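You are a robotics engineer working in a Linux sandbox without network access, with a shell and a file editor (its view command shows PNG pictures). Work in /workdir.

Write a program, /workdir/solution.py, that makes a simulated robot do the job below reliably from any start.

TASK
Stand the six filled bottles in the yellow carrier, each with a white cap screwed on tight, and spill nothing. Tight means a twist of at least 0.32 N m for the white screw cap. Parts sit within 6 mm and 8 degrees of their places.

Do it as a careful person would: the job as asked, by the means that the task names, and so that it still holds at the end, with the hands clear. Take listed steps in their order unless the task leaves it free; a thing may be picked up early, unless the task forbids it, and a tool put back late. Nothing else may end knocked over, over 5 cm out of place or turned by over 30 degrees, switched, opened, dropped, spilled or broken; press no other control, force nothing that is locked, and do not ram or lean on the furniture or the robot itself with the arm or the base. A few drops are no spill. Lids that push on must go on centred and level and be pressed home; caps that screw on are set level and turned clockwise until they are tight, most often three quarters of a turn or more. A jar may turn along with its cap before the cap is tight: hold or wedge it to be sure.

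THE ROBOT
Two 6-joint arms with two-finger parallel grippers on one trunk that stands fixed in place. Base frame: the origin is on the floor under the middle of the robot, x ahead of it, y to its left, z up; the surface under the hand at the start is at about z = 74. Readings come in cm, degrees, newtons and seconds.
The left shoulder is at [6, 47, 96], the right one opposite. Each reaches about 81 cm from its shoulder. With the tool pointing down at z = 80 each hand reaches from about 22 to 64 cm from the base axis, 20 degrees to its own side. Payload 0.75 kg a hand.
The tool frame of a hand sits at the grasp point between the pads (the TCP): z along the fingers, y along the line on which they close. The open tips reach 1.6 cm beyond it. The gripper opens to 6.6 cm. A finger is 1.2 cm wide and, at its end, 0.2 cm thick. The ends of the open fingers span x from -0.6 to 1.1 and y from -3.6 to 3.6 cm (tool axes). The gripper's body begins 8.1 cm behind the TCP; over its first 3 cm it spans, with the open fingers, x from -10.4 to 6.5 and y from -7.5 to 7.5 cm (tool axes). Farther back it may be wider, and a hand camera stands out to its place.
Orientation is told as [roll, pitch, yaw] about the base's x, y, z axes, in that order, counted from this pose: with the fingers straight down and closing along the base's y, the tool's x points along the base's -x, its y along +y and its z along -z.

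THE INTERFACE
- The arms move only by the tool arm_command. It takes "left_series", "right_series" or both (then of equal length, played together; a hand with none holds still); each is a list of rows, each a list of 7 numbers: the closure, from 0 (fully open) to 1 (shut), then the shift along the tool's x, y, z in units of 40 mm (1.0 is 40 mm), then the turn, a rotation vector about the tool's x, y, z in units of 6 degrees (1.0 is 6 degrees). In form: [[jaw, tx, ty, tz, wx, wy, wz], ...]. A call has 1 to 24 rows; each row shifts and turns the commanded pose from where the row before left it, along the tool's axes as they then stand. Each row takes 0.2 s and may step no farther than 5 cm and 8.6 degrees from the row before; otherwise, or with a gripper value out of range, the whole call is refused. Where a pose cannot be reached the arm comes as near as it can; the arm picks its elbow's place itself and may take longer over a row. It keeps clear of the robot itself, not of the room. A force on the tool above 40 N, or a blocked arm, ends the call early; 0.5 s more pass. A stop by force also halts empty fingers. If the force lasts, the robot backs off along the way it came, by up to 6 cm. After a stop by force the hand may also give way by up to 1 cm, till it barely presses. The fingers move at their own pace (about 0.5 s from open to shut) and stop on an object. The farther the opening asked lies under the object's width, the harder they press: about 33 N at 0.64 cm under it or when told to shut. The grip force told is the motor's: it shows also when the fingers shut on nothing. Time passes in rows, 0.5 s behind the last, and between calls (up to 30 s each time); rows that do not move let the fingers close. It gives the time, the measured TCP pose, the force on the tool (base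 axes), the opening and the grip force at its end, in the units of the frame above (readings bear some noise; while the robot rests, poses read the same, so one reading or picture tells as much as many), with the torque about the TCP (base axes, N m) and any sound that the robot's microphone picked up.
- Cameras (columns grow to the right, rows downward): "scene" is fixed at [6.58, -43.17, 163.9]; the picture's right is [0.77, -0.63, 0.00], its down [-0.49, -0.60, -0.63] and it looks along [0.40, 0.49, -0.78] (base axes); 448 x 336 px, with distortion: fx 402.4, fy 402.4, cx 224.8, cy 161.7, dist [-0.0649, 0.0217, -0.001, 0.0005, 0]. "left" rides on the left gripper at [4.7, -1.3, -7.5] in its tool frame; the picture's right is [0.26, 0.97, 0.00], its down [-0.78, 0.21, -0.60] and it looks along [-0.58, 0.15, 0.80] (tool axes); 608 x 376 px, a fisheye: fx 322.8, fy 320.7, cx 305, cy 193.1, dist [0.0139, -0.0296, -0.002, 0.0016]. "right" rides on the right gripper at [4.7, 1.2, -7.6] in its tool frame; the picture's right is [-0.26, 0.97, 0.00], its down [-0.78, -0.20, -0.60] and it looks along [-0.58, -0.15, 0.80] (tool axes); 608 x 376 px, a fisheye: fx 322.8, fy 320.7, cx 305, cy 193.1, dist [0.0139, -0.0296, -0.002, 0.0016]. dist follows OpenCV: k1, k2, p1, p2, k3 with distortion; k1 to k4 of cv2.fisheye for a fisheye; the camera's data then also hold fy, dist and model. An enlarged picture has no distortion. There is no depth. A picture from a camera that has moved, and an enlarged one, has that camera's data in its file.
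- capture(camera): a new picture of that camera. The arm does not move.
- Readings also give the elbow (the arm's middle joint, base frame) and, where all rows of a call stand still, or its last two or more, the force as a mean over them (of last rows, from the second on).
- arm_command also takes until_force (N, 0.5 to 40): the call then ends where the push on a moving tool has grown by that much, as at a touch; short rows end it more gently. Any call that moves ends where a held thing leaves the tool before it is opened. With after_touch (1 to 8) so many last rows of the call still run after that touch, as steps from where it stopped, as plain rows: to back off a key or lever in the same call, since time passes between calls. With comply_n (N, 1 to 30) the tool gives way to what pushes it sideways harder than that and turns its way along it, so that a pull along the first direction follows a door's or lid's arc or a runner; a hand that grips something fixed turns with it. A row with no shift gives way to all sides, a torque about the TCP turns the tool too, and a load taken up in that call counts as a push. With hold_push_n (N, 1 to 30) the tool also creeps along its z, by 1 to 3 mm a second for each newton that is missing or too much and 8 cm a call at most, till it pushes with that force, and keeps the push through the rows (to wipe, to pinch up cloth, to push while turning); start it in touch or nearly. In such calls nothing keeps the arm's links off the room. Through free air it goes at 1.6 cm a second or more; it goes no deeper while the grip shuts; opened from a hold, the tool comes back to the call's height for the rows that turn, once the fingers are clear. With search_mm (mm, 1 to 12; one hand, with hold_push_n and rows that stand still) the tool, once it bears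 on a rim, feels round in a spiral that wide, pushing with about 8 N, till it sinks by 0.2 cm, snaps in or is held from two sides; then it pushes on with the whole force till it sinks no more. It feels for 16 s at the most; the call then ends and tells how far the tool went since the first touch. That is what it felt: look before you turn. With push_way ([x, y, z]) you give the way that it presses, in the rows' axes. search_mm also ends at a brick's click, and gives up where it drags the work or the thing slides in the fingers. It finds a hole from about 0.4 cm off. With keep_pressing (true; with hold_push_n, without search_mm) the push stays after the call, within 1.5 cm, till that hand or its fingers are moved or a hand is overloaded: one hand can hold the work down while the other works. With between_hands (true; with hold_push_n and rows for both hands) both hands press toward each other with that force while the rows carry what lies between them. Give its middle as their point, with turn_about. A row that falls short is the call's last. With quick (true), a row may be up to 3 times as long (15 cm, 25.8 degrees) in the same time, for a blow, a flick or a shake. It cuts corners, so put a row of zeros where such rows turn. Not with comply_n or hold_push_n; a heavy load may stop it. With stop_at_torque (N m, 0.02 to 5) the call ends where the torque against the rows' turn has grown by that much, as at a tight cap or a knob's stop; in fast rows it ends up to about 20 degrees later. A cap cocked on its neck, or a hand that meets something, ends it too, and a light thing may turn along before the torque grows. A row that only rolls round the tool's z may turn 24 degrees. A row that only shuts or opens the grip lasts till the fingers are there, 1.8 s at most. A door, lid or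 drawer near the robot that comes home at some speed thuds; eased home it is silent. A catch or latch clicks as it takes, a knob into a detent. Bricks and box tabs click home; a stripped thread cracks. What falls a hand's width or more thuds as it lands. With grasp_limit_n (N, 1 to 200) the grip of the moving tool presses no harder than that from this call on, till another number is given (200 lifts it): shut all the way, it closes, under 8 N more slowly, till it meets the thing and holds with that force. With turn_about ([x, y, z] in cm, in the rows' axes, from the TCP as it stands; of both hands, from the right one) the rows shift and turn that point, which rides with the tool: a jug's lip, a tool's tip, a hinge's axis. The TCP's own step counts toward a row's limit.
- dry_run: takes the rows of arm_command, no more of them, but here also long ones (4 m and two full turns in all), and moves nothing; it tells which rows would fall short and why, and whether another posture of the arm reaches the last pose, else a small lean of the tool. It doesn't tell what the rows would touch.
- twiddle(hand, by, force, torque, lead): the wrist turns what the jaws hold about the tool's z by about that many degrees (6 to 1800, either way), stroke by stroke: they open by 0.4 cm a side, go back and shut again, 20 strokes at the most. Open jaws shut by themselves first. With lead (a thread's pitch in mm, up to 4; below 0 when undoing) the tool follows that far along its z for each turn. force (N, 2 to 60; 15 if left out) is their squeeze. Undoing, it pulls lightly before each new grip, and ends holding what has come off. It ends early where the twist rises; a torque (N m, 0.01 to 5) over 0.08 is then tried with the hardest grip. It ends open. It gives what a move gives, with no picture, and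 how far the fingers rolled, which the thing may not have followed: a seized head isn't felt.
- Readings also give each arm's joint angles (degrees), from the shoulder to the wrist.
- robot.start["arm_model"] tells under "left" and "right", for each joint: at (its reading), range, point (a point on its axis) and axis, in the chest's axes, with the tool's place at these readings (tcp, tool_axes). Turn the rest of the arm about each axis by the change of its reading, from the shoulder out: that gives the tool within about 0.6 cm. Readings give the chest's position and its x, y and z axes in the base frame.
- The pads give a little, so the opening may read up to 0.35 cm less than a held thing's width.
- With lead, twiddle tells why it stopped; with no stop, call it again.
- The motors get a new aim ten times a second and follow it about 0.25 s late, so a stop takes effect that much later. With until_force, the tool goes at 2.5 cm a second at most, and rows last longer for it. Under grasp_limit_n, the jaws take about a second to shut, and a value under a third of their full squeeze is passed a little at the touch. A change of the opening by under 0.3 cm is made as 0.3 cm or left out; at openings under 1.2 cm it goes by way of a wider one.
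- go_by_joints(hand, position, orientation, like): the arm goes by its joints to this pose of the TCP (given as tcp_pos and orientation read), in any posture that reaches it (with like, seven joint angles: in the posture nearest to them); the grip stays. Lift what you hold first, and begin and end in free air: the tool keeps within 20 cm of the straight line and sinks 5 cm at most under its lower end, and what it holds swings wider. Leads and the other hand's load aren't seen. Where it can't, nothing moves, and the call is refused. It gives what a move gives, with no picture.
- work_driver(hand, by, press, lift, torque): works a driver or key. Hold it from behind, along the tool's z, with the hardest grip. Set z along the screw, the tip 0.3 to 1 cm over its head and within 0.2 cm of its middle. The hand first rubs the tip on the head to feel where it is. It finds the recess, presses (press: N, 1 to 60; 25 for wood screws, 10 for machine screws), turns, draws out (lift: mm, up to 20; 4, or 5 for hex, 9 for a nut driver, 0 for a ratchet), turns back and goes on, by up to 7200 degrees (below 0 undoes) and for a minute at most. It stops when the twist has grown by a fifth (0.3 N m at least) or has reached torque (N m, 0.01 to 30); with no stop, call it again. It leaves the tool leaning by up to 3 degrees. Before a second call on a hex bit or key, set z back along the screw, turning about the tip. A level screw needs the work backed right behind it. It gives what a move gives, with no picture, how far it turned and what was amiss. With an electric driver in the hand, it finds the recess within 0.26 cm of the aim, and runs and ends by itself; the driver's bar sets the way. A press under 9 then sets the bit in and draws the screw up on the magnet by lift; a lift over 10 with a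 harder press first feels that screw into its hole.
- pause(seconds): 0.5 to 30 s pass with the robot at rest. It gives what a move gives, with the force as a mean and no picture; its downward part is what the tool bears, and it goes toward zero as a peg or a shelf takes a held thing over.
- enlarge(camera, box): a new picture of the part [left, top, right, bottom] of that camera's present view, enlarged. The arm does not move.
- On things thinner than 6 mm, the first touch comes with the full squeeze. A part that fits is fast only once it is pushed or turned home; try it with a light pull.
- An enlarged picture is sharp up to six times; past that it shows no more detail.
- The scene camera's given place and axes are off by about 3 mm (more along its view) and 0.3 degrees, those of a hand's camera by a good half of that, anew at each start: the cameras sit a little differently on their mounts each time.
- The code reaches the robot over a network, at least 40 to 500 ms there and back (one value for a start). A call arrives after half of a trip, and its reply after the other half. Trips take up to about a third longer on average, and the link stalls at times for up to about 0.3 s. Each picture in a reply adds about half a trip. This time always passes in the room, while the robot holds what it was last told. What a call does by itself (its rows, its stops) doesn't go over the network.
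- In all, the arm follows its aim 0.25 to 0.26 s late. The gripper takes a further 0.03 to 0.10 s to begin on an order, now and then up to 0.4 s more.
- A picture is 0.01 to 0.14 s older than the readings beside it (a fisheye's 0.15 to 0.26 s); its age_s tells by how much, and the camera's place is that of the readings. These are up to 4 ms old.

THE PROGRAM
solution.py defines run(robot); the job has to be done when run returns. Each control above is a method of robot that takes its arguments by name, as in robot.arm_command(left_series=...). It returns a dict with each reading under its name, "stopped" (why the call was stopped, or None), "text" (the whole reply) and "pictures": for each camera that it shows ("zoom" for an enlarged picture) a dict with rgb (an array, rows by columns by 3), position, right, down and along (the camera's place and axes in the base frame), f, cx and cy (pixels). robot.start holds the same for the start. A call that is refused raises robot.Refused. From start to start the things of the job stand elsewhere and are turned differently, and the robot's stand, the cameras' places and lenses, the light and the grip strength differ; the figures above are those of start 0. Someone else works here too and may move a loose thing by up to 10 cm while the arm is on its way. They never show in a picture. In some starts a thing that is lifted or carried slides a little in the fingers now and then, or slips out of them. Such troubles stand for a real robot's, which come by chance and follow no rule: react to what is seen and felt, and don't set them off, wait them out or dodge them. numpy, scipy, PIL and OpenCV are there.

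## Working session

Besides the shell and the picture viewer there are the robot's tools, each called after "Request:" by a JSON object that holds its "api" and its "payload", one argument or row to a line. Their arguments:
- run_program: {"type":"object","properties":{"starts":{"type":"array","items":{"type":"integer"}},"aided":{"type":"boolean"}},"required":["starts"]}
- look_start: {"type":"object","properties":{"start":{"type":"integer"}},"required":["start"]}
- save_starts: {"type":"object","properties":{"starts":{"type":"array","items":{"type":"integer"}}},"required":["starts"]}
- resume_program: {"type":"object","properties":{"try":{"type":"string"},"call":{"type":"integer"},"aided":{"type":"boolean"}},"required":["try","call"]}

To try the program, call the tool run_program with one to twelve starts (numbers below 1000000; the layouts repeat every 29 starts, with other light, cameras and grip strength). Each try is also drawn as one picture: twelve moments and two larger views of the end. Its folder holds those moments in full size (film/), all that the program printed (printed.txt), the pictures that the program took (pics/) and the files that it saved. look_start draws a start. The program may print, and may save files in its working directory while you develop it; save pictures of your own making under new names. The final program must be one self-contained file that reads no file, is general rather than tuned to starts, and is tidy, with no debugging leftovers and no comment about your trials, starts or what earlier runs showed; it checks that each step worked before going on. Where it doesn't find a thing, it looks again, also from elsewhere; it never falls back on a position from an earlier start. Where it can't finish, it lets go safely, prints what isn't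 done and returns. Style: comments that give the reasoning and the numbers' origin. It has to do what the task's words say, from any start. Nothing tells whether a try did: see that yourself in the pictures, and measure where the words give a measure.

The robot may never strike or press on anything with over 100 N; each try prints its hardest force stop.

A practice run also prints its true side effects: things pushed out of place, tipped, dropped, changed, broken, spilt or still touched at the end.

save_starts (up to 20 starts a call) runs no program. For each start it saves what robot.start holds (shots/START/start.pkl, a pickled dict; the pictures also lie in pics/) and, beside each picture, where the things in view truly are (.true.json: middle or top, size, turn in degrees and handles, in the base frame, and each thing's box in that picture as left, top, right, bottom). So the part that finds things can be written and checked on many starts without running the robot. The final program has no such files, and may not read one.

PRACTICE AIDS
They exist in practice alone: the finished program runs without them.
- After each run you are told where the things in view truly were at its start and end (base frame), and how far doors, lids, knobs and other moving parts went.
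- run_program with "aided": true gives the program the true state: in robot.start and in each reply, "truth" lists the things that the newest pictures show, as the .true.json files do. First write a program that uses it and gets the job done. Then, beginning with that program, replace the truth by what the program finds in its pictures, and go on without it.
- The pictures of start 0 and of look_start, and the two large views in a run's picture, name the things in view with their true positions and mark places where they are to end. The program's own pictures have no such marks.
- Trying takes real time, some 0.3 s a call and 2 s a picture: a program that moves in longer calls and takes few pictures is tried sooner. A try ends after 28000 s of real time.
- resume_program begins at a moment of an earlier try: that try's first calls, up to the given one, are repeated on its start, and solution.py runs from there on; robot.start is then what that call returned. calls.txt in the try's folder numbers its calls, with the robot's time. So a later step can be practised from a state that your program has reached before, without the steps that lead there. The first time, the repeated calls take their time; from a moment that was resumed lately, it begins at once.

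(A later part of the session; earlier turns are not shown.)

```bash
cd /workdir && cat runs/007_start18/printed.txt | head -100; ls runs/007_start18 runs/007_start18/pics; cat dev/cals.py
```

```text
[ 69.65  -7.99 123.19 -90.78  60.52 115.21] [  69.65   22.67  134.   -108.97   68.57  159.64] [  55.94   29.88  123.17 -121.11   61.79  158.86]
   settle 0 [ 0.02 -0.19 -0.08 -0.52  0.36  0.32] [-0.03 -0.18 -0.33] 0.83
   settle 1 [ 0.03 -0.22 -0.1   0.12 -0.16 -0.38] [-0.   -0.07 -0.12] 0.08
   settle 2 [-0.01 -0.22 -0.06  0.16 -0.19 -0.14] [-0.01 -0.02 -0.09] 0.21
   settle 3 [-0.03 -0.26 -0.06  0.16 -0.21 -0.15] [-0.02 -0.02 -0.11] 0.23
   settle 4 [ 0.04 -0.15 -0.13  0.06 -0.1   0.03] [-0.   -0.1  -0.11] 0.3
pre right t 17.6 p [ 36.35 -17.96  90.32] z [ 0.98  0.09 -0.18] y [-0.09  1.    0.  ] q [  69.6   22.4  134.1 -108.9   68.   159.5] F [0.1, 0.4, -2.2] T [-0.01, -0.06, -0.06] gap 6.59 0.1
   settle 0 [-0.13  1.58 -0.57 -0.4   0.23  0.14] [-0.14 -0.09  0.89] 0.83
   settle 1 [ 0.08 -0.17 -0.02  0.47  0.2   0.05] [ 0.01  0.08 -0.15] 0.54
   settle 2 [ 0.1  -0.18  0.18  0.12  0.17  0.12] [ 0.08  0.06 -0.1 ] 0.21
   settle 3 [ 0.11 -0.13  0.13 -0.36 -0.03  0.2 ] [ 0.09 -0.14 -0.08] 0.43
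   settle 4 [-0.09 -0.19  0.22 -0.43 -0.14  0.25] [ 0.02 -0.01 -0.06] 0.33
at right t 24.3 p [ 45.22 -17.21  88.74] z [ 0.98  0.08 -0.17] y [-0.08  1.   -0.  ] q [  56.    30.   123.  -120.7   61.8  158.5] F [0.6, 1.1, -1.2] T [0.01, 0.01, 0.03] gap 6.59 0.1
   truth {'name': 'filled bottle', 'centre': [45.2, -17.2, 86.7], 'yaw': 6.0, 'tilt': 0, 'foot_top_z': [75.0, 98.4]}
shut right t 26.6 p [ 45.23 -17.21  88.79] z [ 0.98  0.09 -0.17] y [-0.09  1.   -0.  ] q [  55.9   30.   123.1 -121.1   61.9  158.8] F [0.4, -0.1, -1.2] T [-0.06, -0.05, 0.01] gap 4.08 26.7
   truth {'name': 'filled bottle', 'centre': [45.2, -17.2, 86.7], 'yaw': 7.0, 'tilt': 0, 'foot_top_z': [75.0, 98.4]}
lift right t 29.3 p [ 45.14 -17.3   90.69] z [ 0.98  0.09 -0.19] y [-0.09  1.   -0.01] q [  55.9   25.9  123.7 -119.1   59.3  154.5] F [1.2, 1.5, -7.9] T [-0.03, -0.08, 0.02] gap 4.08 26.6
   truth {'name': 'filled bottle', 'centre': [45.0, -17.3, 88.6], 'yaw': 7.0, 'tilt': 1, 'foot_top_z': [76.8, 100.3]}
   settle 0 [ 0.05 -1.36 -0.08  0.25  0.03 -0.43] [-0.06 -0.1  -1.11] 1.14
   settle 1 [ 0.01 -0.13 -0.06 -0.35  0.13  0.34] [-0.03 -0.12 -0.23] 0.56
   settle 2 [ 0.07  0.34 -0.01  0.02  0.27 -0.23] [0.03 0.02 0.19] 0.5
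   settle 3 [-0.09  0.28  0.   -0.13 -0.16  0.36] [-0.03  0.02  0.25] 0.29
   settle 4 [-0.08  0.34 -0.04  0.28 -0.08 -0.28] [-0.04  0.12  0.32] 0.59
lift right t 34.3 p [ 45.18 -17.09  92.04] z [ 0.98  0.09 -0.17] y [-0.09  1.    0.01] q [  56.1   24.3  123.6 -119.    59.3  154.3] F [-1.1, -1.1, -4.9] T [0.06, -0.07, -0.03] gap 4.08 26.5
   truth {'name': 'filled bottle', 'centre': [45.1, -17.0, 89.9], 'yaw': 7.0, 'tilt': 1, 'foot_top_z': [78.2, 101.7]}
back right t 37.0 p [ 34.01 -13.79  91.25] z [ 0.98  0.09 -0.18] y [-0.09  1.   -0.  ] q [  76.1   23.9  126.8 -100.8   69.4  152.5] F [0.5, 2.2, -8.5] T [0.0, 0.03, 0.06] gap 4.08 26.6
   settle 0 [-0.1   0.31 -1.23 -0.02 -0.69 -0.62] [-0.06 -0.49 -0.34] 0.62
   settle 1 [-0.08  0.06 -0.08 -0.09  0.19  0.13] [-0.12  0.04 -0.04] 0.28
   settle 2 [-0.11 -0.11  0.36 -0.36  0.1   0.51] [-0.1   0.13  0.03] 0.16
   settle 3 [-0.08 -0.06  0.28 -0.2   0.24  0.03] [-0.1   0.14  0.03] 0.34
   settle 4 [ 0.01 -0.07  0.27  0.37 -0.07 -0.31] [0.02 0.12 0.19] 0.45
over right t 46.7 p [33.04 14.92 91.63] z [ 0.81  0.56 -0.18] y [-0.57  0.82 -0.01] q [  78.6   48.3   74.4 -108.4   43.8  127.6] F [0.5, -0.5, -5.6] T [-0.02, 0.0, 0.04] gap 4.08 26.0
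   truth {'name': 'filled bottle', 'centre': [33.0, 14.9, 89.5], 'yaw': 37.0, 'tilt': 0, 'foot_top_z': [77.8, 101.3]}
down right t 49.4 p [33.1  14.8  88.95] z [ 0.81  0.56 -0.18] y [-0.57  0.82 -0.  ] q [  78.5   51.3   74.3 -110.7   44.7  131.3] F [-0.9, -2.8, -3.9] T [-0.04, 0.09, 0.05] gap 4.08 26.0
   truth {'name': 'filled bottle', 'centre': [33.0, 14.8, 86.9], 'yaw': 37.0, 'tilt': 0, 'foot_top_z': [75.2, 98.6]}
down right t 51.2 p [33.16 14.94 88.72] z [ 0.81  0.56 -0.17] y [-0.57  0.82 -0.  ] q [  78.5   52.1   73.7 -111.6   45.2  132.1] F [-1.1, -3.5, -1.0] T [-0.08, 0.1, 0.02] gap 4.08 26.2
   truth {'name': 'filled bottle', 'centre': [33.1, 14.9, 86.7], 'yaw': 37.0, 'tilt': 0, 'foot_top_z': [75.0, 98.4]}
open right t 52.6 p [33.18 15.07 88.94] z [ 0.81  0.56 -0.16] y [-0.57  0.82 -0.  ] q [  78.5   52.1   73.5 -111.9   45.2  132.1] F [-0.8, -1.8, -0.5] T [-0.05, 0.04, 0.01] gap 6.56 0.1
   truth {'name': 'filled bottle', 'centre': [33.1, 14.9, 86.7], 'yaw': 37.0, 'tilt': 0, 'foot_top_z': [75.0, 98.4]}
   settle 0 [ 0.11 -0.6  -0.05  0.11 -0.31 -0.21] [ 0.15 -0.19 -0.63] 0.52
   settle 1 [ 0.04 -0.66  0.08 -0.65  0.14  0.62] [ 0.05 -0.15 -0.86] 1.09
   settle 2 [ 0.03 -0.38 -0.44  0.39  0.27 -0.69] [-0.09 -0.11 -0.72] 0.63
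   settle 3 [-0.01 -0.02 -0.25  0.05  0.12  0.31] [-0.05 -0.06 -0.21] 0.59
   settle 4 [ 0.02  0.06 -0.18  0.1   0.17 -0.14] [-0.03 -0.02 -0.07] 0.2
shut right t 60.3 p [33.1 15.  89.2] z [ 0.81  0.56 -0.16] y [-0.57  0.82  0.01] q [  78.6   51.7   73.6 -111.3   45.1  132.1] F [1.2, -1.6, 0.1] T [-0.05, -0.05, 0.05] gap 3.89 28.2
   truth {'name': 'filled bottle', 'centre': [33.1, 15.0, 86.7], 'yaw': 37.0, 'tilt': 0, 'foot_top_z': [75.0, 98.4]}
[ 38.93 -10.14 103.28   1.22  85.85 130.09] [ 38.93  18.18 130.48   1.22  30.33 130.09]
   settle 0 [-0.14  0.14  0.06 -0.   -0.48 -0.39] [-0.12  0.    0.09] 0.39
   settle 1 [ 0.15 -0.32  0.01 -0.16  0.21  0.63] [ 0.03  0.03 -0.17] 0.38
   settle 2 [ 0.14 -0.34  0.01 -0.04  0.18 -0.08] [ 0.03  0.06 -0.18] 0.29
   settle 3 [ 0.08 -0.28 -0.02 -0.02  0.01  0.05] [-0.03  0.08 -0.16] 0.3
   settle 4 [-0.14  0.01 -0.12  0.06  0.03 -0.14] [-0.09  0.   -0.04] 0.1
overcap left t 71.5 p [29.92 27.27 83.03] z [ 0. -0. -1.] y [-1. -0. -0.] q [ 39.1   7.8 129.    1.1  42.1 130.4] F [-0.3, 0.5, -1.4] T [-0.07, -0.06, 0.02] gap 6.59 0.0
   settle 0 [-0.3   1.49  0.36  0.19 -0.27 -0.4 ] [ 0.44 -0.53  0.91] 1.58
   settle 1 [-0.16 -0.25  0.13  0.06  0.27 -0.01] [ 0.04 -0.13 -0.1 ] 0.25
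   settle 2 [-0.07 -0.36  0.07  0.04 -0.34  0.1 ] [-0.16  0.09 -0.17] 0.66
   settle 3 [-0.   -0.27 -0.03  0.22  0.25  0.21] [-0.    0.05 -0.16] 0.42
   settle 4 [ 0.06 -0.05 -0.08  0.1   0.14 -0.52] [ 0.01  0.06 -0.05] 0.5
atcap left t 79.9 p [29.98 27.35 76.95] z [-0. -0. -1.] y [-1.  0.  0.] q [ 38.8  18.3 130.6   1.6  30.1 129.4] F [0.8, -0.2, -2.1] T [-0.01, 0.01, 0.0] gap 4.59 0.0
shut left t 82.0 p [30.03 27.4  76.94] z [-0.  0. -1.] y [-1.  0.  0.] q [ 38.7  18.2 130.5   1.4  30.2 129.5] F [0.2, -0.4, -0.3] T [-0.01, 0.04, 0.01] gap 3.0 33.1
   truth {'name': 'white screw cap', 'centre': [30.1, 27.3, 75.7], 'yaw': 93.0, 'tilt': 0, 'foot_top_z': [75.0, 76.4]}
   settle 0 [ 0.33  0.33 -0.78 -0.18 -0.06  0.89] [-0.2   0.31 -0.23] 0.78
   settle 1 [ 0.38  0.33 -0.09 -0.14 -0.22 -0.17] [-0.03  0.23  0.13] 0.57
   settle 2 [-0.15  0.12  0.21  0.19 -0.08 -0.21] [ 0.01 -0.03  0.18] 0.33
   settle 3 [-0.16 -0.17  0.24  0.04  0.17  0.19] [ 0.09 -0.17  0.03] 0.42
   settle 4 [-0.16 -0.18  0.24  0.02 -0.31 -0.11] [-0.04 -0.06  0.03] 0.26
up left t 91.0 p [ 30.03  27.28 106.95] z [-0. -0. -1.] y [-1. -0.  0.] q [ 38.8 -10.2  99.6   1.4  89.6 130. ] F [1.8, -1.4, 1.1] T [0.03, 0.03, -0.01] gap 3.0 33.0
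   truth {'name': 'white screw cap', 'centre': [29.9, 27.1, 105.7], 'yaw': 93.0, 'tilt': 0, 'foot_top_z': [105.0, 106.4]}
   settle 0 [-0.09 -0.38  0.    0.02 -0.12 -0.22] [-0.03 -0.05 -0.27] 0.51
   settle 1 [-0.09 -0.35 -0.11  0.02 -0.04 -0.12] [-0.04 -0.04 -0.31] 0.49
   settle 2 [-0.06 -0.39 -0.07  0.02 -0.03 -0.09] [-0.01 -0.04 -0.32] 0.49
   settle 3 [-0.01 -0.33 -0.14  0.02  0.07 -0.04] [ 0.02 -0.02 -0.31] 0.4
   settle 4 [ 0.03 -0.02 -0.19 -0.17  0.22  0.01] [-0.02 -0.04 -0.11] 0.17
   settle 0 [ 0.1   0.38  0.82  0.13 -0.4   0.26] [ 0.18 -0.04  0.7 ] 0.83
   settle 1 [ 0.16  0.37  0.05  0.03 -0.12 -0.06] [0.06 0.13 0.3 ] 0.38
   settle 2 [ 0.09  0.37 -0.05  0.03 -0.02 -0.23] [0.02 0.1  0.25] 0.44
   settle 3 [-0.07  0.06 -0.14  0.03  0.2  -0.19] [-0.03 -0.03 -0.03] 0.16
above left t 106.2 p [ 33.07  14.97 101.57] z [ 0. -0. -1.] y [0.77 0.64 0.  ] q [49.5 10.9 84.3  1.2 83.7  0.7] F [-0.1, 1.8, -0.1] T [-0.04, 0.0, 0.03] gap 3.0 33.5
   truth {'name': 'white screw cap', 'centre': [32.8, 15.3, 100.3], 'yaw': -50.0, 'tilt': 0, 'foot_top_z': [99.6, 100.9]}
clock: 60.3
left_tcp_pos: [36.44, 35.93, 116.48]
left_orientation: [-3.1, -8.4, 0.5]
left_force: [0.0, 0.3, -1.3]
left_mean force: [0.35, -0.09, 0.16]
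left_torque: [-0.01, -0.02, -0.01]
left_finger_gap: 6.59
left_grasp_force: 0.1
left_joint angles: [20.0, -9.6, 0.0, 80.8, 0.0, 99.9, 20.2]
left_elbow: [6.8, 46.7, 126.61]
right_tcp_pos: [32.04, 15.24, 88.67]
right_orientation: [14.9, -78.3, 21.0]
right_force: [1.2, -1.6, 0.1]
right_mean force: [0.3, -0.94, 0.08]
right_torque: [-0.05, -0.05, 0.05]
right_finger_gap: 3.89
right_grasp_force: 28.2
right_joint angles: [78.6, 51.7, 0.0, 73.6, -111.3, 45.1, 132.1]
right_elbow: [11.4, -20.29, 109.9]
right joints allow a turn about the tool's z of: [40.0, -130.0]
chest position: [-0.01, -0.0, 96.01]
runs/007_start18:
calls.txt
film
film.png
pics
printed.txt
solution.py

runs/007_start18/pics:
000_left.json
000_left.png
000_right.json
000_right.png
000_scene.json
000_scene.png
015_right.json
015_right.png
022_scene.json
022_scene.png
023_right.json
023_right.png
025_scene.json
025_scene.png
026_right.json
026_right.png
028_scene.json
028_scene.png
034_scene.json
034_scene.png
043_scene.json
043_scene.png
045_scene.json
045_scene.png
047_scene.json
047_scene.png
049_scene.json
049_scene.png
058_scene.json
058_scene.png
067_left.json
067_left.png
077_left.json
077_left.png
079_scene.json
079_scene.png
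087_scene.json
087_scene.png
088_left.json
088_left.png
097_left.json
097_left.png
098_zoom.json
098_zoom.png
104_left.json
104_left.png
105_zoom.json
105_zoom.png
106_scene.json
106_scene.png
CAL= {(0, 'left'): [-0.737, 0.263, -0.065, 3.333, 1.454, 2.496, 0.709, 0.434, 0.315, 0.134, -0.164, -0.281, -0.097, -0.025, 0.001], (0, 'right'): [0.011, 0.547, -0.543, 0.014, -1.93, -1.529, -0.823, -0.1, 0.141, 0.123, 0.055, 0.124, -0.061, 0.095, -0.005], (18, 'left'): [0.306, 0.467, -0.337, -1.218, 0.878, -0.847, 0.162, -0.23, 0.107, 0.072, 0.022, -0.132, -0.151, -0.071, -0.001], (18, 'right'): [0.049, 0.409, -0.297, -0.702, 2.434, -1.79, 0.694, 0.052, 0.135, 0.174, 0.184, -0.302, 0.094, -0.146, -0.008], (19, 'left'): [-2.172, 0.517, -0.842, 6.886, 2.186, 1.05, 0.417, 0.611, 0.295, 0.015, 0.092, -0.005, -0.182, -0.031, -0.007], (19, 'right'): [0.977, 0.585, -0.38, -3.379, 0.903, -1.5, 0.128, 0.293, 0.11, -0.09, 0.006, -0.071, 0.087, -0.236, -0.004]}
```

```bash
cd /workdir && cat dev/mont.py; cat dev/lib0.py; cat dev/e1.py; cat dev/e3.py; cat dev/cal0.py; python3 -c "
import cv2,numpy as np
n=['015_right','023_right','026_right','067_left','077_left','088_left','097_left','104_left']
im=[cv2.imread('runs/007_start18/pics/%s.png'%k) for k in n]
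cv2.imwrite('dev/a.png',np.vstack([np.hstack(im[i:i+2]) for i in range(0,8,2)]))
cv2.imwrite('dev/b.png',np.hstack([cv2.imread('runs/007_start18/pics/%s.png'%k) for k in ['098_zoom','105_zoom']]))
"
```

```text
import pickle,glob,cv2,numpy as np,os,json
ss=sorted(int(os.path.basename(p)) for p in glob.glob('shots/*'))
for k in range(0,len(ss),12):
    ims=[]
    for s in ss[k:k+12]:
        d=pickle.load(open(f'shots/{s}/start.pkl','rb'))
        im=d['pictures']['scene']['rgb'][:,:,::-1].copy()
        cv2.putText(im,str(s),(5,20),0,0.7,(0,255,255),2)
        ims.append(im)
    while len(ims)<12: ims.append(ims[0]*0)
    cv2.imwrite(f'dev/m{k//12}.png',np.vstack([np.hstack(ims[i:i+4]) for i in (0,4,8)]))
for s in ss:
    d=pickle.load(open(f'shots/{s}/start.pkl','rb'))
    T={}
    for c in ('scene','left','right'):
        for t in json.load(open(f'shots/{s}/pics/000_{c}.true.json'))['things']:
            T[(t['name'],tuple(t['centre']))]=t
    print('==',s,'L',d['left_tcp_pos'],'R',d['right_tcp_pos'],'chest',d['chest position'],'cam',d['pictures']['scene']['position'])
    print(' B',[(k[1][0],k[1][1],t['foot_top_z'][0]) for k,t in T.items() if k[0]=='filled bottle'], set(tuple(t['size']) for k,t in T.items() if k[0]=='filled bottle'))
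    print(' C',[(k[1][0],k[1][1],t['foot_top_z'][0])+((t['tilt'],) if t['tilt'] else ()) for k,t in T.items() if k[0]=='white screw cap'], set(tuple(t['size']) for k,t in T.items() if k[0]=='white screw cap'))
    print(' O',[(k[0],k[1],t.get('size'),t.get('yaw')) for k,t in T.items() if k[0] in('bottle carrier','grey work board')], [k[0] for k in T if k[0] not in ('filled bottle','white screw cap','bottle carrier','grey work board')])
import numpy as np, cv2, pickle, json, glob, os
from scipy.spatial.transform import Rotation as Rot
from scipy.optimize import least_squares
np.set_printoptions(precision=3,suppress=True,linewidth=170)
class Cam:
    def __init__(s,p):
        s.rgb=p.get('rgb'); s.p=np.array(p['position'],float)
        U,_,V=np.linalg.svd(np.array([p['right'],p['down'],p['along']],float).T); s.R=U@V
        s.f=p['f']; s.fy=p.get('fy',p['f']); s.cx=p['cx']; s.cy=p['cy']; s.model=p.get('model'); s.dist=np.array(p.get('dist',[0]*5),float)
    def pc(s,X):
        X=np.asarray(X,float); x,y,z=X[...,0],X[...,1],X[...,2]
        if s.model=='fisheye':
            r=np.hypot(x,y)+1e-12; t=np.arctan2(r,z); k=s.dist; t2=t*t
            g=t*(1+t2*(k[0]+t2*(k[1]+t2*(k[2]+t2*k[3]))))/r; u,v=x*g,y*g
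        else:
            u,v=x/z,y/z
            if s.model=='radial':
                k=s.dist; r2=u*u+v*v; g=1+r2*(k[0]+r2*(k[1]+r2*k[4]))
                u,v=u*g+2*k[2]*u*v+k[3]*(r2+2*u*u), v*g+k[2]*(r2+2*v*v)+2*k[3]*u*v
        return np.stack([s.f*u+s.cx,s.fy*v+s.cy],-1)
    def proj(s,X): return s.pc((np.asarray(X,float)-s.p)@s.R)
def loadpic(path):
    p=json.load(open(path[:-4]+'.json')); p['rgb']=cv2.imread(path)[:,:,::-1].copy(); return p
def ring(c,r,z,n=48):
    a=np.linspace(0,2*np.pi,n,endpoint=False); return np.stack([c[0]+r*np.cos(a),c[1]+r*np.sin(a),z+0*a],1)
import sys; sys.path.insert(0,'dev')
from lib0 import *
from core0 import *
from scipy.ndimage import map_coordinates
np.set_printoptions(precision=2,suppress=True,linewidth=170)
def fitpic(pic,car,caps,dbg=None):
    c=Cam(pic); rgb=c.rgb.astype(np.float32); r,g,b=rgb.transpose(2,0,1)
    yel=((r-b)>0.55*r)&(r>50)&(g>0.55*r)&(g<0.98*r)
    S=cv2.GaussianBlur((r+g)/2-b,(0,0),0.7)
    cor=np.array([[car[0]+a*7.45,car[1]+b_*11.1,z] for a in(-1,1) for b_ in (-1,1) for z in (75,84.2)])
    p0,R0=c.p.copy(),c.R.copy()
    def setx(x): c.p=p0+x[:3]; c.R=Rot.from_rotvec(np.radians(x[3:])).as_matrix()@R0
    def hull():
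        X=(cor-c.p)@c.R; idx=cv2.convexHull((X[:,:2]/X[:,2:]).astype(np.float32),returnPoints=False)[:,0]
        P=[];T=[]
        for i,j in zip(idx,np.roll(idx,-1)):
            n=int(np.linalg.norm(cor[j]-cor[i])/0.4); t=np.linspace(.04,.96,n)[:,None]
            P.append(cor[i]+(cor[j]-cor[i])*t); T.append(np.tile((cor[j]-cor[i])/np.linalg.norm(cor[j]-cor[i]),(n,1)))
        return np.vstack(P),np.vstack(T)
    P,T=hull(); m=np.zeros(yel.shape,np.uint8); cv2.fillPoly(m,[c.proj(P).round().astype(np.int32)],1)
    Y=np.pad(yel.astype(np.float32),60); k=m.astype(np.float32)*2-cv2.dilate(m,np.ones((15,15)))
    sc=cv2.matchTemplate(Y,k,cv2.TM_CCORR); dy,dx=np.unravel_index(sc.argmax(),sc.shape); sh=np.array([dx-60,dy-60])
    tgt=c.proj(P)+sh
    def r0(x): setx(x); return np.r_[(c.proj(P)-tgt).ravel()*.1,x[:3]*3,x[3:]*.3]
    x=least_squares(r0,np.zeros(6)).x
    wh=((rgb.min(2)>150)&(rgb.max(2)-rgb.min(2)<50)).astype(np.uint8)
    G=cv2.GaussianBlur(rgb.mean(2),(0,0),.7)
    for it,reach in enumerate((14,9,6,4,3,3)):
        setx(x); P,T=hull(); uv=c.proj(P); t=c.proj(P+T*.01)-uv; t/=np.linalg.norm(t,axis=1)[:,None]; n=np.stack([t[:,1],-t[:,0]],1)
        n*=np.sign(((uv-uv.mean(0))*n).sum(1))[:,None]
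        sets=[(P,uv,n,S,15)]
        if it>=2:
          for cp in caps:
            a=ring(cp,1.56,76.33,24); b_=ring(cp,1.58,75,24); v=(a-c.p)[:,:2]; far=((a[:,:2]-cp)*v).sum(1)>0.3*1.56*np.linalg.norm(v,axis=1)
            u=c.proj(a); nn=u-u.mean(0); nn/=np.linalg.norm(nn,axis=1)[:,None]
            sets.append((a[far],u[far],nn[far],G,25))
        PP=[];NN=[];UU=[]
        for P,uv,n,I,th in sets:
            s=np.arange(-reach-1,reach+1.01,.5); q=uv[:,None]+n[:,None]*s[None,:,None]
            pr=map_coordinates(I,[q[...,1],q[...,0]],order=1,cval=np.nan); d=np.nan_to_num(pr[:,:-4]-pr[:,4:]); s=s[2:-2]
            j=np.clip(d.argmax(1),1,len(s)-2); i=np.arange(len(j)); a,b_,e=d[i,j-1],d[i,j],d[i,j+1]
            off=s[j]+.5*np.clip(.5*(a-e)/(a-2*b_+e-1e-9),-1,1); ok=(b_>th)&(b_>=a)&(b_>=e)
            PP.append(P[ok]);NN.append(n[ok]);UU.append((uv+n*off[:,None])[ok])
        PP,NN,UU=map(np.vstack,(PP,NN,UU))
        def r1(x): setx(x); return np.r_[((c.proj(PP)-UU)*NN).sum(1),x[:3]*.1,x[3:]*.05]
        o=least_squares(r1,x,loss='cauchy',f_scale=max(.4,reach/8)); x=o.x
    setx(x); e=o.fun[:-6]
    if dbg is not None:
        im=cv2.resize(c.rgb[:,:,::-1],None,fx=2,fy=2)
        for u,ee in zip(c.proj(PP),e): cv2.circle(im,tuple(int(v) for v in (u*2+.5).round()),1,(0,255,0) if abs(ee)<.7 else (0,0,255),-1)
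        dbg.append(im)
    return c.p.copy(),c.R.copy(),(np.abs(e)<.7).sum(),len(e),np.median(np.abs(e))
if __name__=='__main__':
    log=pickle.load(open('runs/004_start15/log.pkl','rb'))
    caps=np.array([(35.1,24.8),(30.6,-8.1),(37.2,-13.3),(37.8,-1.9),(35.7,-25.2),(30,-23.1)])
    dbg=[];out=[]
    for q,r,pic in log:
        c=Cam(pic); p,R,n,N,e=fitpic(pic,(49.6,1.0),caps,dbg)
        pt,Rt=np.array(r['right_tcp_pos']),rpy2R(r['right_orientation'])
        cp=Rt.T@(c.p-pt); cR=Rt.T@c.R
        Rtt=R@cR.T; ptt=p-Rtt@cp
        print(q6(r,'right'),n,N,round(e,2),'dTCP',ptt-pt,'tool',Rt.T@(ptt-pt),'rot',Rot.from_matrix(Rtt@Rt.T).as_rotvec(degrees=True),'tool',Rot.from_matrix(Rt.T@Rtt).as_rotvec(degrees=True))
        out.append((q6(r,'right'),pt,Rt,ptt,Rtt,cp,cR))
    pickle.dump(out,open('dev/true15.pkl','wb'))
    cv2.imwrite('dev/a.png',np.vstack([dbg[0],dbg[8]]))
import sys; sys.path.insert(0,'dev')
from lib0 import *
from core0 import *
np.set_printoptions(precision=2,suppress=True,linewidth=190)
def grav(h,q):
    p,R,S,E,W=fk(h,q,True); s=-SIDE[h]
    R1=Rz(s*q[0]); R3=R1@Ry(q[1]+q[2]); R4=R3@Rz(s*q[3])
    ax=[R1[:,1],R1[:,1],s*R3[:,2],R4[:,1],s*R[:,2]]; pt=[S,E,W,W,W]
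    ms=[(0.8,(S+E)/2,0),(0.32,E+(W-E)*.35,1),(0.4,E+(W-E)*.85,2),(0.7,W+R[:,2]*7-R[:,0]*.7,4)]
    return np.array([0]+[sum(np.cross(c-pt[i],[0,0,-9.81*m])@ax[i]/100 for m,c,l in ms if l>=i) for i in range(5)])
def model(h,q,x,use):
    g=grav(h,q)
    dq=x[:6]+np.r_[0,x[6:10],0]*g+np.r_[0,x[19:23],0]*np.tanh(g/.05)+x[29:35]*(q-[50,10,80,0,60,0])/100
    p,R=fk(h,q+dq); S=np.array([6,47*SIDE[h],96.])
    B=Rot.from_rotvec(np.radians([x[23],x[24],0])).as_matrix()
    p=S+B@(p-S)+x[16:19]; R=B@R
    return p,R
groups={'off':range(6),'sag':range(6,10),'cam':range(10,16),'base':range(16,19),'play':range(19,23),'tilt':range(23,25),'scale':range(29,35)}
sig=np.r_[[5]*6,[2]*4,[.2]*3,[.2]*3,[1]*3,[1]*4,[2]*2,[1]*4,[2]*6]
for s in (15,0,18,19):
  D=pickle.load(open(f'dev/true{s}.pkl','rb'))
  if s==15: D=[('right',)+d+(1,0) for d in D]
  for h in SIDE:
    d=[a for a in D if a[0]==h and a[8]>.87 and abs(a[1][4])>22]
    if not d: continue
    for use in (['off','cam'],['off','cam','base'],['off','cam','sag'],['off','cam','base','sag'],['off','cam','base','sag','play'],['off','cam','base','sag','tilt'],['off','cam','base','sag','scale']):
        idx=[i for u in use for i in groups[u]]
        def res(y,pr=False):
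            x=np.zeros(35); x[idx]=y; o=[]
            for _,q,pt,Rt,ptt,Rtt,cp,cR,_,_ in d:
                p,R=model(h,q,x,use); p0,R0=fk(h,q)
                p=p+pt-p0
                pc=p+R@(cp+x[10:13]); Rc=R@Rot.from_rotvec(np.radians(x[13:16])).as_matrix()@cR
                pm=ptt+Rtt@cp; Rm=Rtt@cR
                w=Rot.from_matrix(Rm@Rc.T).as_rotvec()
                tgt=np.array([49.6,1,80.])
                o.append(np.r_[(pm-pc)+np.cross(w,tgt-pm),np.degrees(w)])
            o=np.array(o)
            if pr: return o
            return np.r_[(o/[.1,.1,.1,.2,.2,.2]).ravel(),y/sig[idx]]
        r=least_squares(res,np.zeros(len(idx)),loss='soft_l1'); o=res(r.x,1); x=np.zeros(35); x[idx]=r.x
        print(s,h[0],'+'.join(use).ljust(26),np.median(np.abs(o),0)*1.48,' | '.join(str(x[list(groups[u])]) for u in use if u!='cam'))
import sys; sys.path.insert(0,'dev')
from core1 import *
out={}
class RB: pass
for s in (0,18,19):
  D=pickle.load(open(f'dev/true{s}.pkl','rb')); RB.start=pickle.load(open(f'shots/{s}/start.pkl','rb'))
  for h in ('left','right'):
    A=Arm(RB,h,np.zeros(15)); d=[a for a in D if a[0]==h and a[8]>.87 and abs(a[1][4])>22]
    sig=np.r_[[5]*6,[1]*3,[.2]*3,[.2]*3]
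    def res(x):
        A.cal=x; o=[]
        for _,q,pt,Rt,ptt,Rtt,cp,cR,_,_ in d:
            p,R=A.true(pt,Rt,q); pc=p+R@(cp+x[9:12]); Rc=R@rotvec(x[12:15])@cR; pm=ptt+Rtt@cp; w=angle_of(Rtt@cR@Rc.T)
            o.append(np.r_[(pm-pc)+np.cross(np.radians(w),np.array([49.6,1,80.])-pm),w]/[.06,.06,.06,.25,.25,.15])
        return np.r_[np.ravel(o),x/sig]
    x=least_squares(res,np.zeros(15),loss='soft_l1').x; out[s,h]=x.round(3).tolist()
print('CAL=',out)
```

View /workdir/dev/a.png

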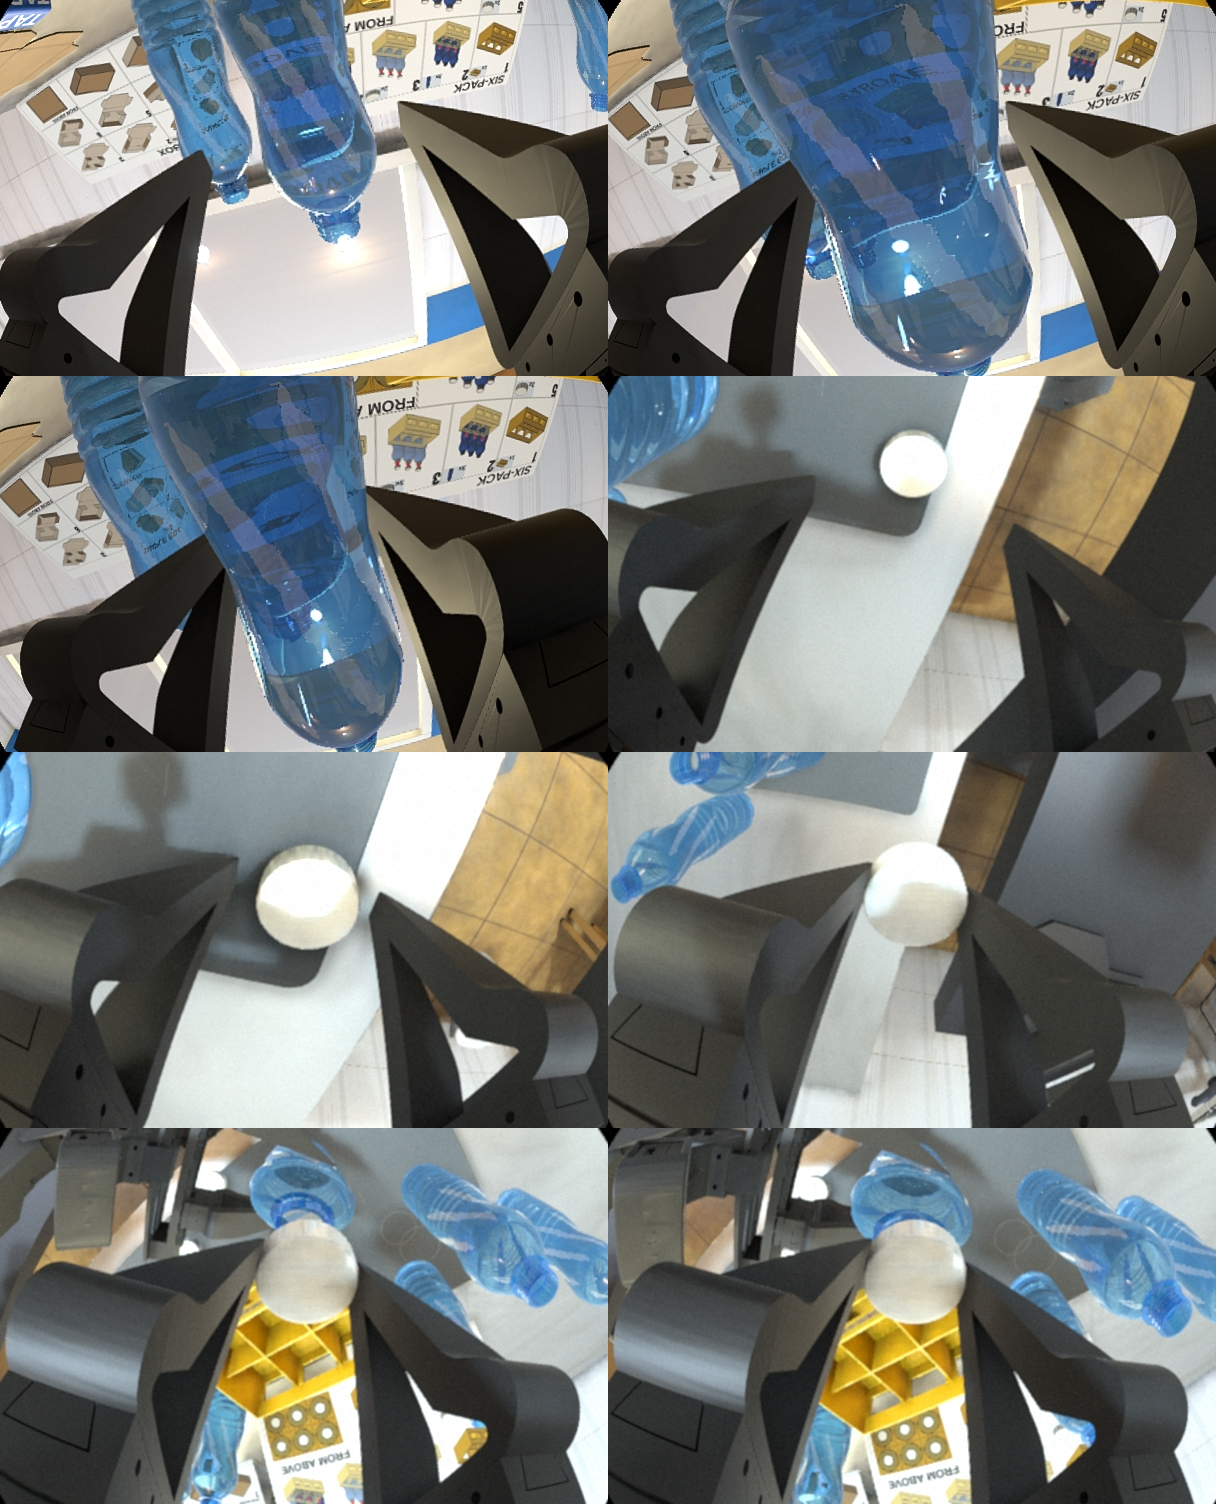

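View /workdir/dev/b.png

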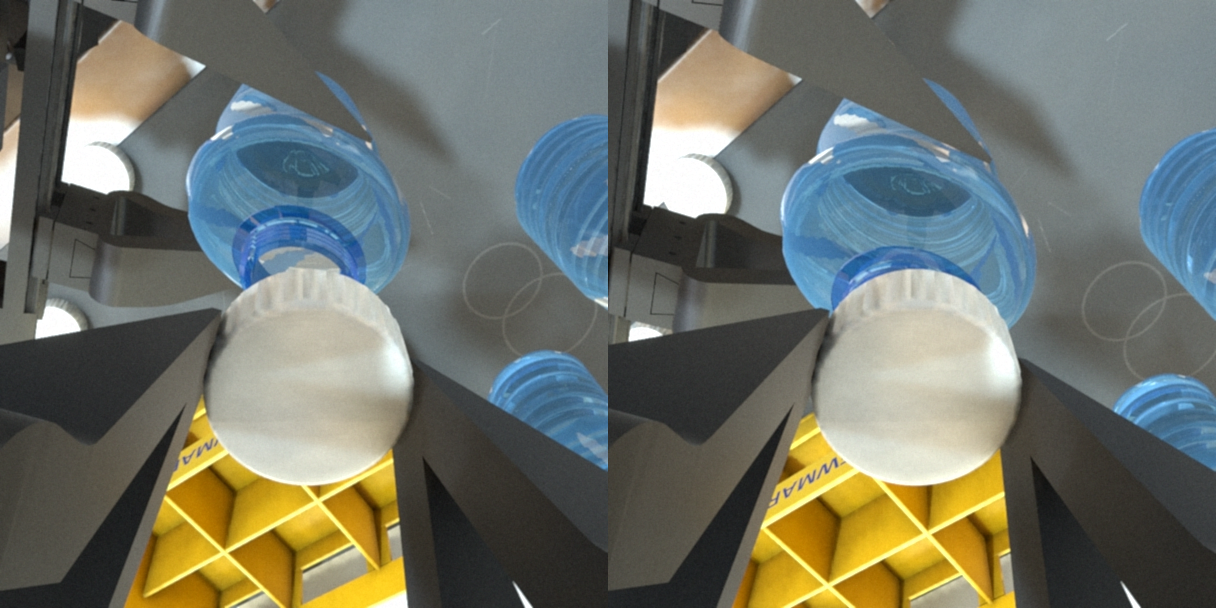

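View /workdir/runs/007_start18/film.png

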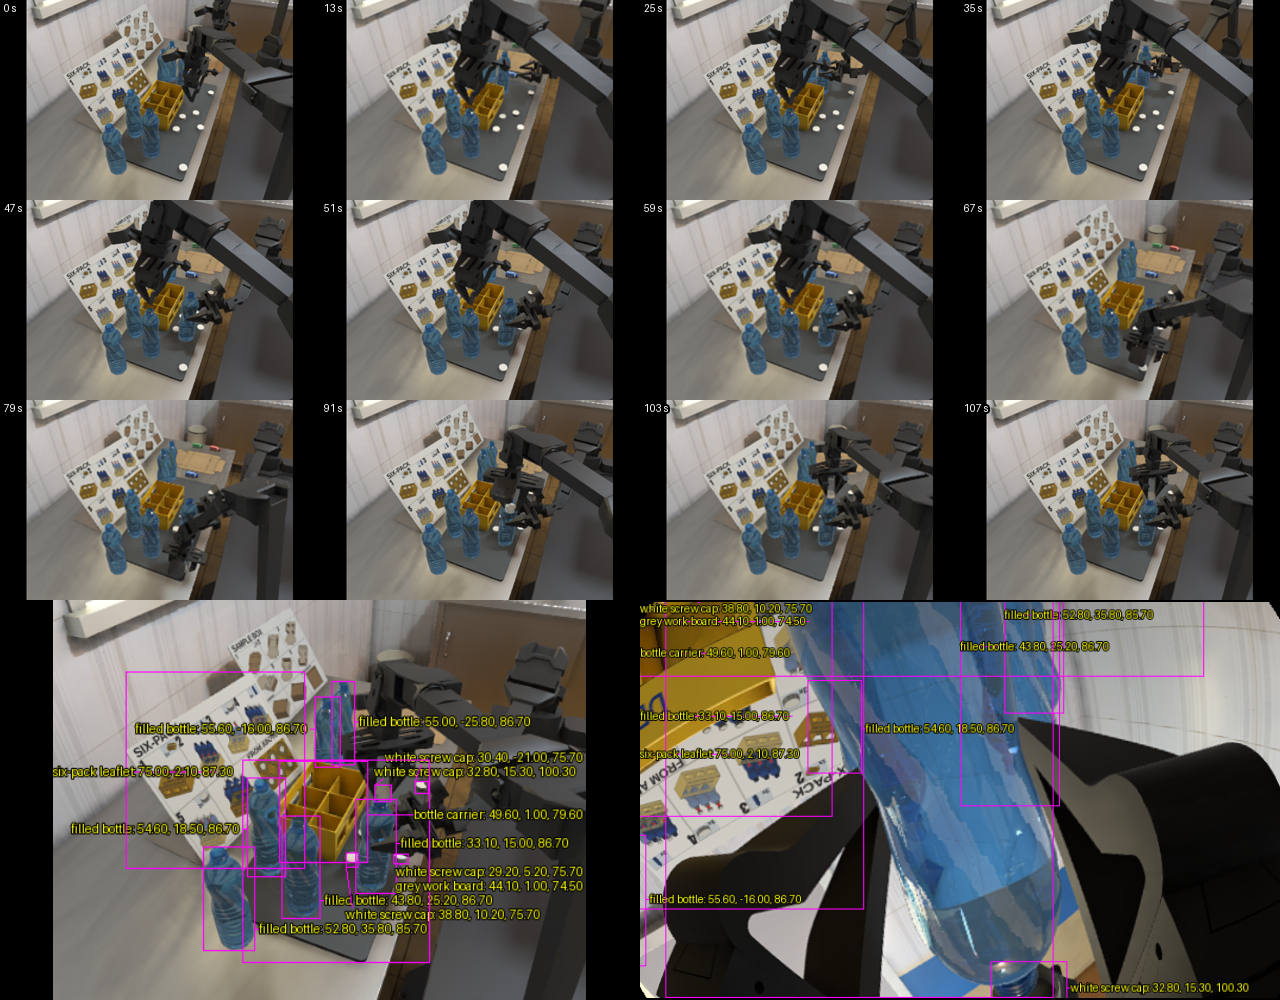

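```bash
cd /workdir && head -c 6000 runs/007_start18/calls.txt; grep -i -n "sound\|heard\|crack" runs/007_start18/calls.txt | head; python3 dev/mont.py | grep -A3 -E "== (0|18|19) "
```

```text
1 1.4 s arm_command
2 2.4 s go_by_joints
3 3.5 s arm_command
4 4.4 s go_by_joints
5 6.5 s arm_command
6 10.1 s arm_command
7 13.0 s arm_command
8 13.9 s arm_command
9 14.8 s arm_command
10 15.8 s arm_command
11 16.7 s arm_command
12 17.6 s arm_command
13 17.8 s capture
14 20.7 s arm_command
15 21.6 s arm_command
16 22.5 s arm_command
17 23.4 s arm_command
18 24.3 s arm_command
19 24.5 s capture
20 24.8 s capture
21 26.6 s arm_command
22 26.8 s capture
23 27.1 s capture
24 29.3 s arm_command
25 29.6 s capture
26 30.6 s arm_command
27 31.5 s arm_command
28 32.5 s arm_command
29 33.4 s arm_command
30 34.3 s arm_command
31 34.5 s capture
32 37.0 s arm_command
33 42.1 s arm_command
34 43.0 s arm_command
35 44.0 s arm_command
36 44.9 s arm_command
37 45.8 s arm_command
38 46.7 s arm_command
39 46.9 s capture
40 49.4 s arm_command
41 49.6 s capture
42 51.2 s arm_command
43 51.4 s capture
44 52.6 s arm_command
45 52.9 s capture
46 54.1 s arm_command
47 55.0 s arm_command
48 55.9 s arm_command
49 56.8 s arm_command
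50 57.8 s arm_command
51 58.7 s arm_command
52 60.3 s arm_command
53 60.5 s capture
54 63.7 s arm_command
55 66.9 s arm_command
56 67.8 s arm_command
57 68.7 s arm_command
58 69.6 s arm_command
59 70.5 s arm_command
60 71.5 s arm_command
61 71.9 s capture
62 73.1 s arm_command
63 75.2 s arm_command
64 76.1 s arm_command
65 77.1 s arm_command
66 78.1 s arm_command
67 79.0 s arm_command
68 79.9 s arm_command
69 80.1 s capture
70 82.0 s arm_command
71 82.2 s capture
72 86.3 s arm_command
73 87.2 s arm_command
74 88.1 s arm_command
75 89.1 s arm_command
76 90.1 s arm_command
77 91.0 s arm_command
78 91.2 s capture
79 91.5 s capture
80 96.0 s arm_command
81 96.9 s arm_command
82 97.8 s arm_command
83 98.8 s arm_command
84 99.7 s arm_command
85 100.6 s arm_command
86 101.5 s arm_command
87 101.7 s capture
88 102.0 s enlarge
89 103.4 s arm_command
90 104.3 s arm_command
91 105.2 s arm_command
92 106.2 s arm_command
93 106.4 s capture
94 106.7 s enlarge
95 107.0 s capture
== 0 L [30.82, 17.27, 108.69] R [33.14, -11.96, 98.23] chest [-0.01, -0.02, 96.01] cam [  6.58 -43.17 163.9 ]
 B [(54.6, 18.5, 75.0), (54.1, 38.6, 74.0), (45.3, 17.9, 75.0), (50.4, -15.6, 75.0), (56.2, -25.5, 75.0), (37.8, -16.2, 75.0)] {(6.5, 6.2, 23.4)}
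 C [(29.5, 1.1, 75.0), (37.4, 13.5, 75.0), (36.5, 5.4, 75.0), (31.3, 5.8, 75.0), (38.1, -23.6, 75.0), (32.5, -4.3, 75.0)] {(3.2, 3.1, 1.4)}
 O [('grey work board', (44.1, 1.0, 74.5), [62.0, 31.0, 1.0], -90.0), ('bottle carrier', (49.6, 1.0, 79.6), [22.2, 14.9, 9.2], -90.0)] ['blue water sample', 'brown sample box left front ear']
--
== 18 L [31.55, 15.88, 102.92] R [30.42, -17.95, 107.0] chest [-0.01, -0.0, 96.01] cam [ 20.12  72.04 146.73]
 B [(54.6, 18.5, 75.0), (52.8, 35.8, 74.0), (43.8, 25.2, 75.0), (55.6, -16.0, 75.0), (55.0, -25.8, 75.0), (45.2, -17.2, 75.0)] {(6.5, 6.2, 23.4)}
 C [(38.8, 10.2, 75.0), (29.2, 5.2, 75.0), (30.0, 27.3, 75.0), (30.4, -21.0, 75.0), (38.7, 1.7, 75.0), (33.6, -3.0, 75.0)] {(3.2, 3.1, 1.4)}
 O [('bottle carrier', (49.6, 1.0, 79.6), [22.2, 14.9, 9.2], -90.0), ('grey work board', (44.1, 1.0, 74.5), [62.0, 31.0, 1.0], -90.0)] ['blue water sample', 'brown sample box left front ear']
== 19 L [31.66, 15.58, 104.36] R [32.39, -13.8, 102.02] chest [-0.0, -0.02, 96.0] cam [ 12.86 -18.4  177.34]
 B [(54.6, 18.5, 75.0), (58.5, 38.6, 74.0), (43.8, 25.1, 75.0), (56.2, -17.7, 75.0), (51.6, -26.0, 75.0), (42.6, -18.6, 75.0)] {(6.5, 6.2, 23.4)}
 C [(47.5, 18.3, 75.0), (37.1, 14.6, 75.0), (32.1, 25.6, 75.0), (36.0, -0.5, 75.0), (35.1, -20.2, 75.0)] {(3.2, 3.1, 1.4)}
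 O [('bottle carrier', (49.6, 1.0, 79.6), [22.2, 14.9, 9.2], -90.0), ('grey work board', (44.1, 1.0, 74.5), [62.0, 31.0, 1.0], -90.0)] ['blue water sample', 'brown sample box left front ear', 'brown sample box left side']
```

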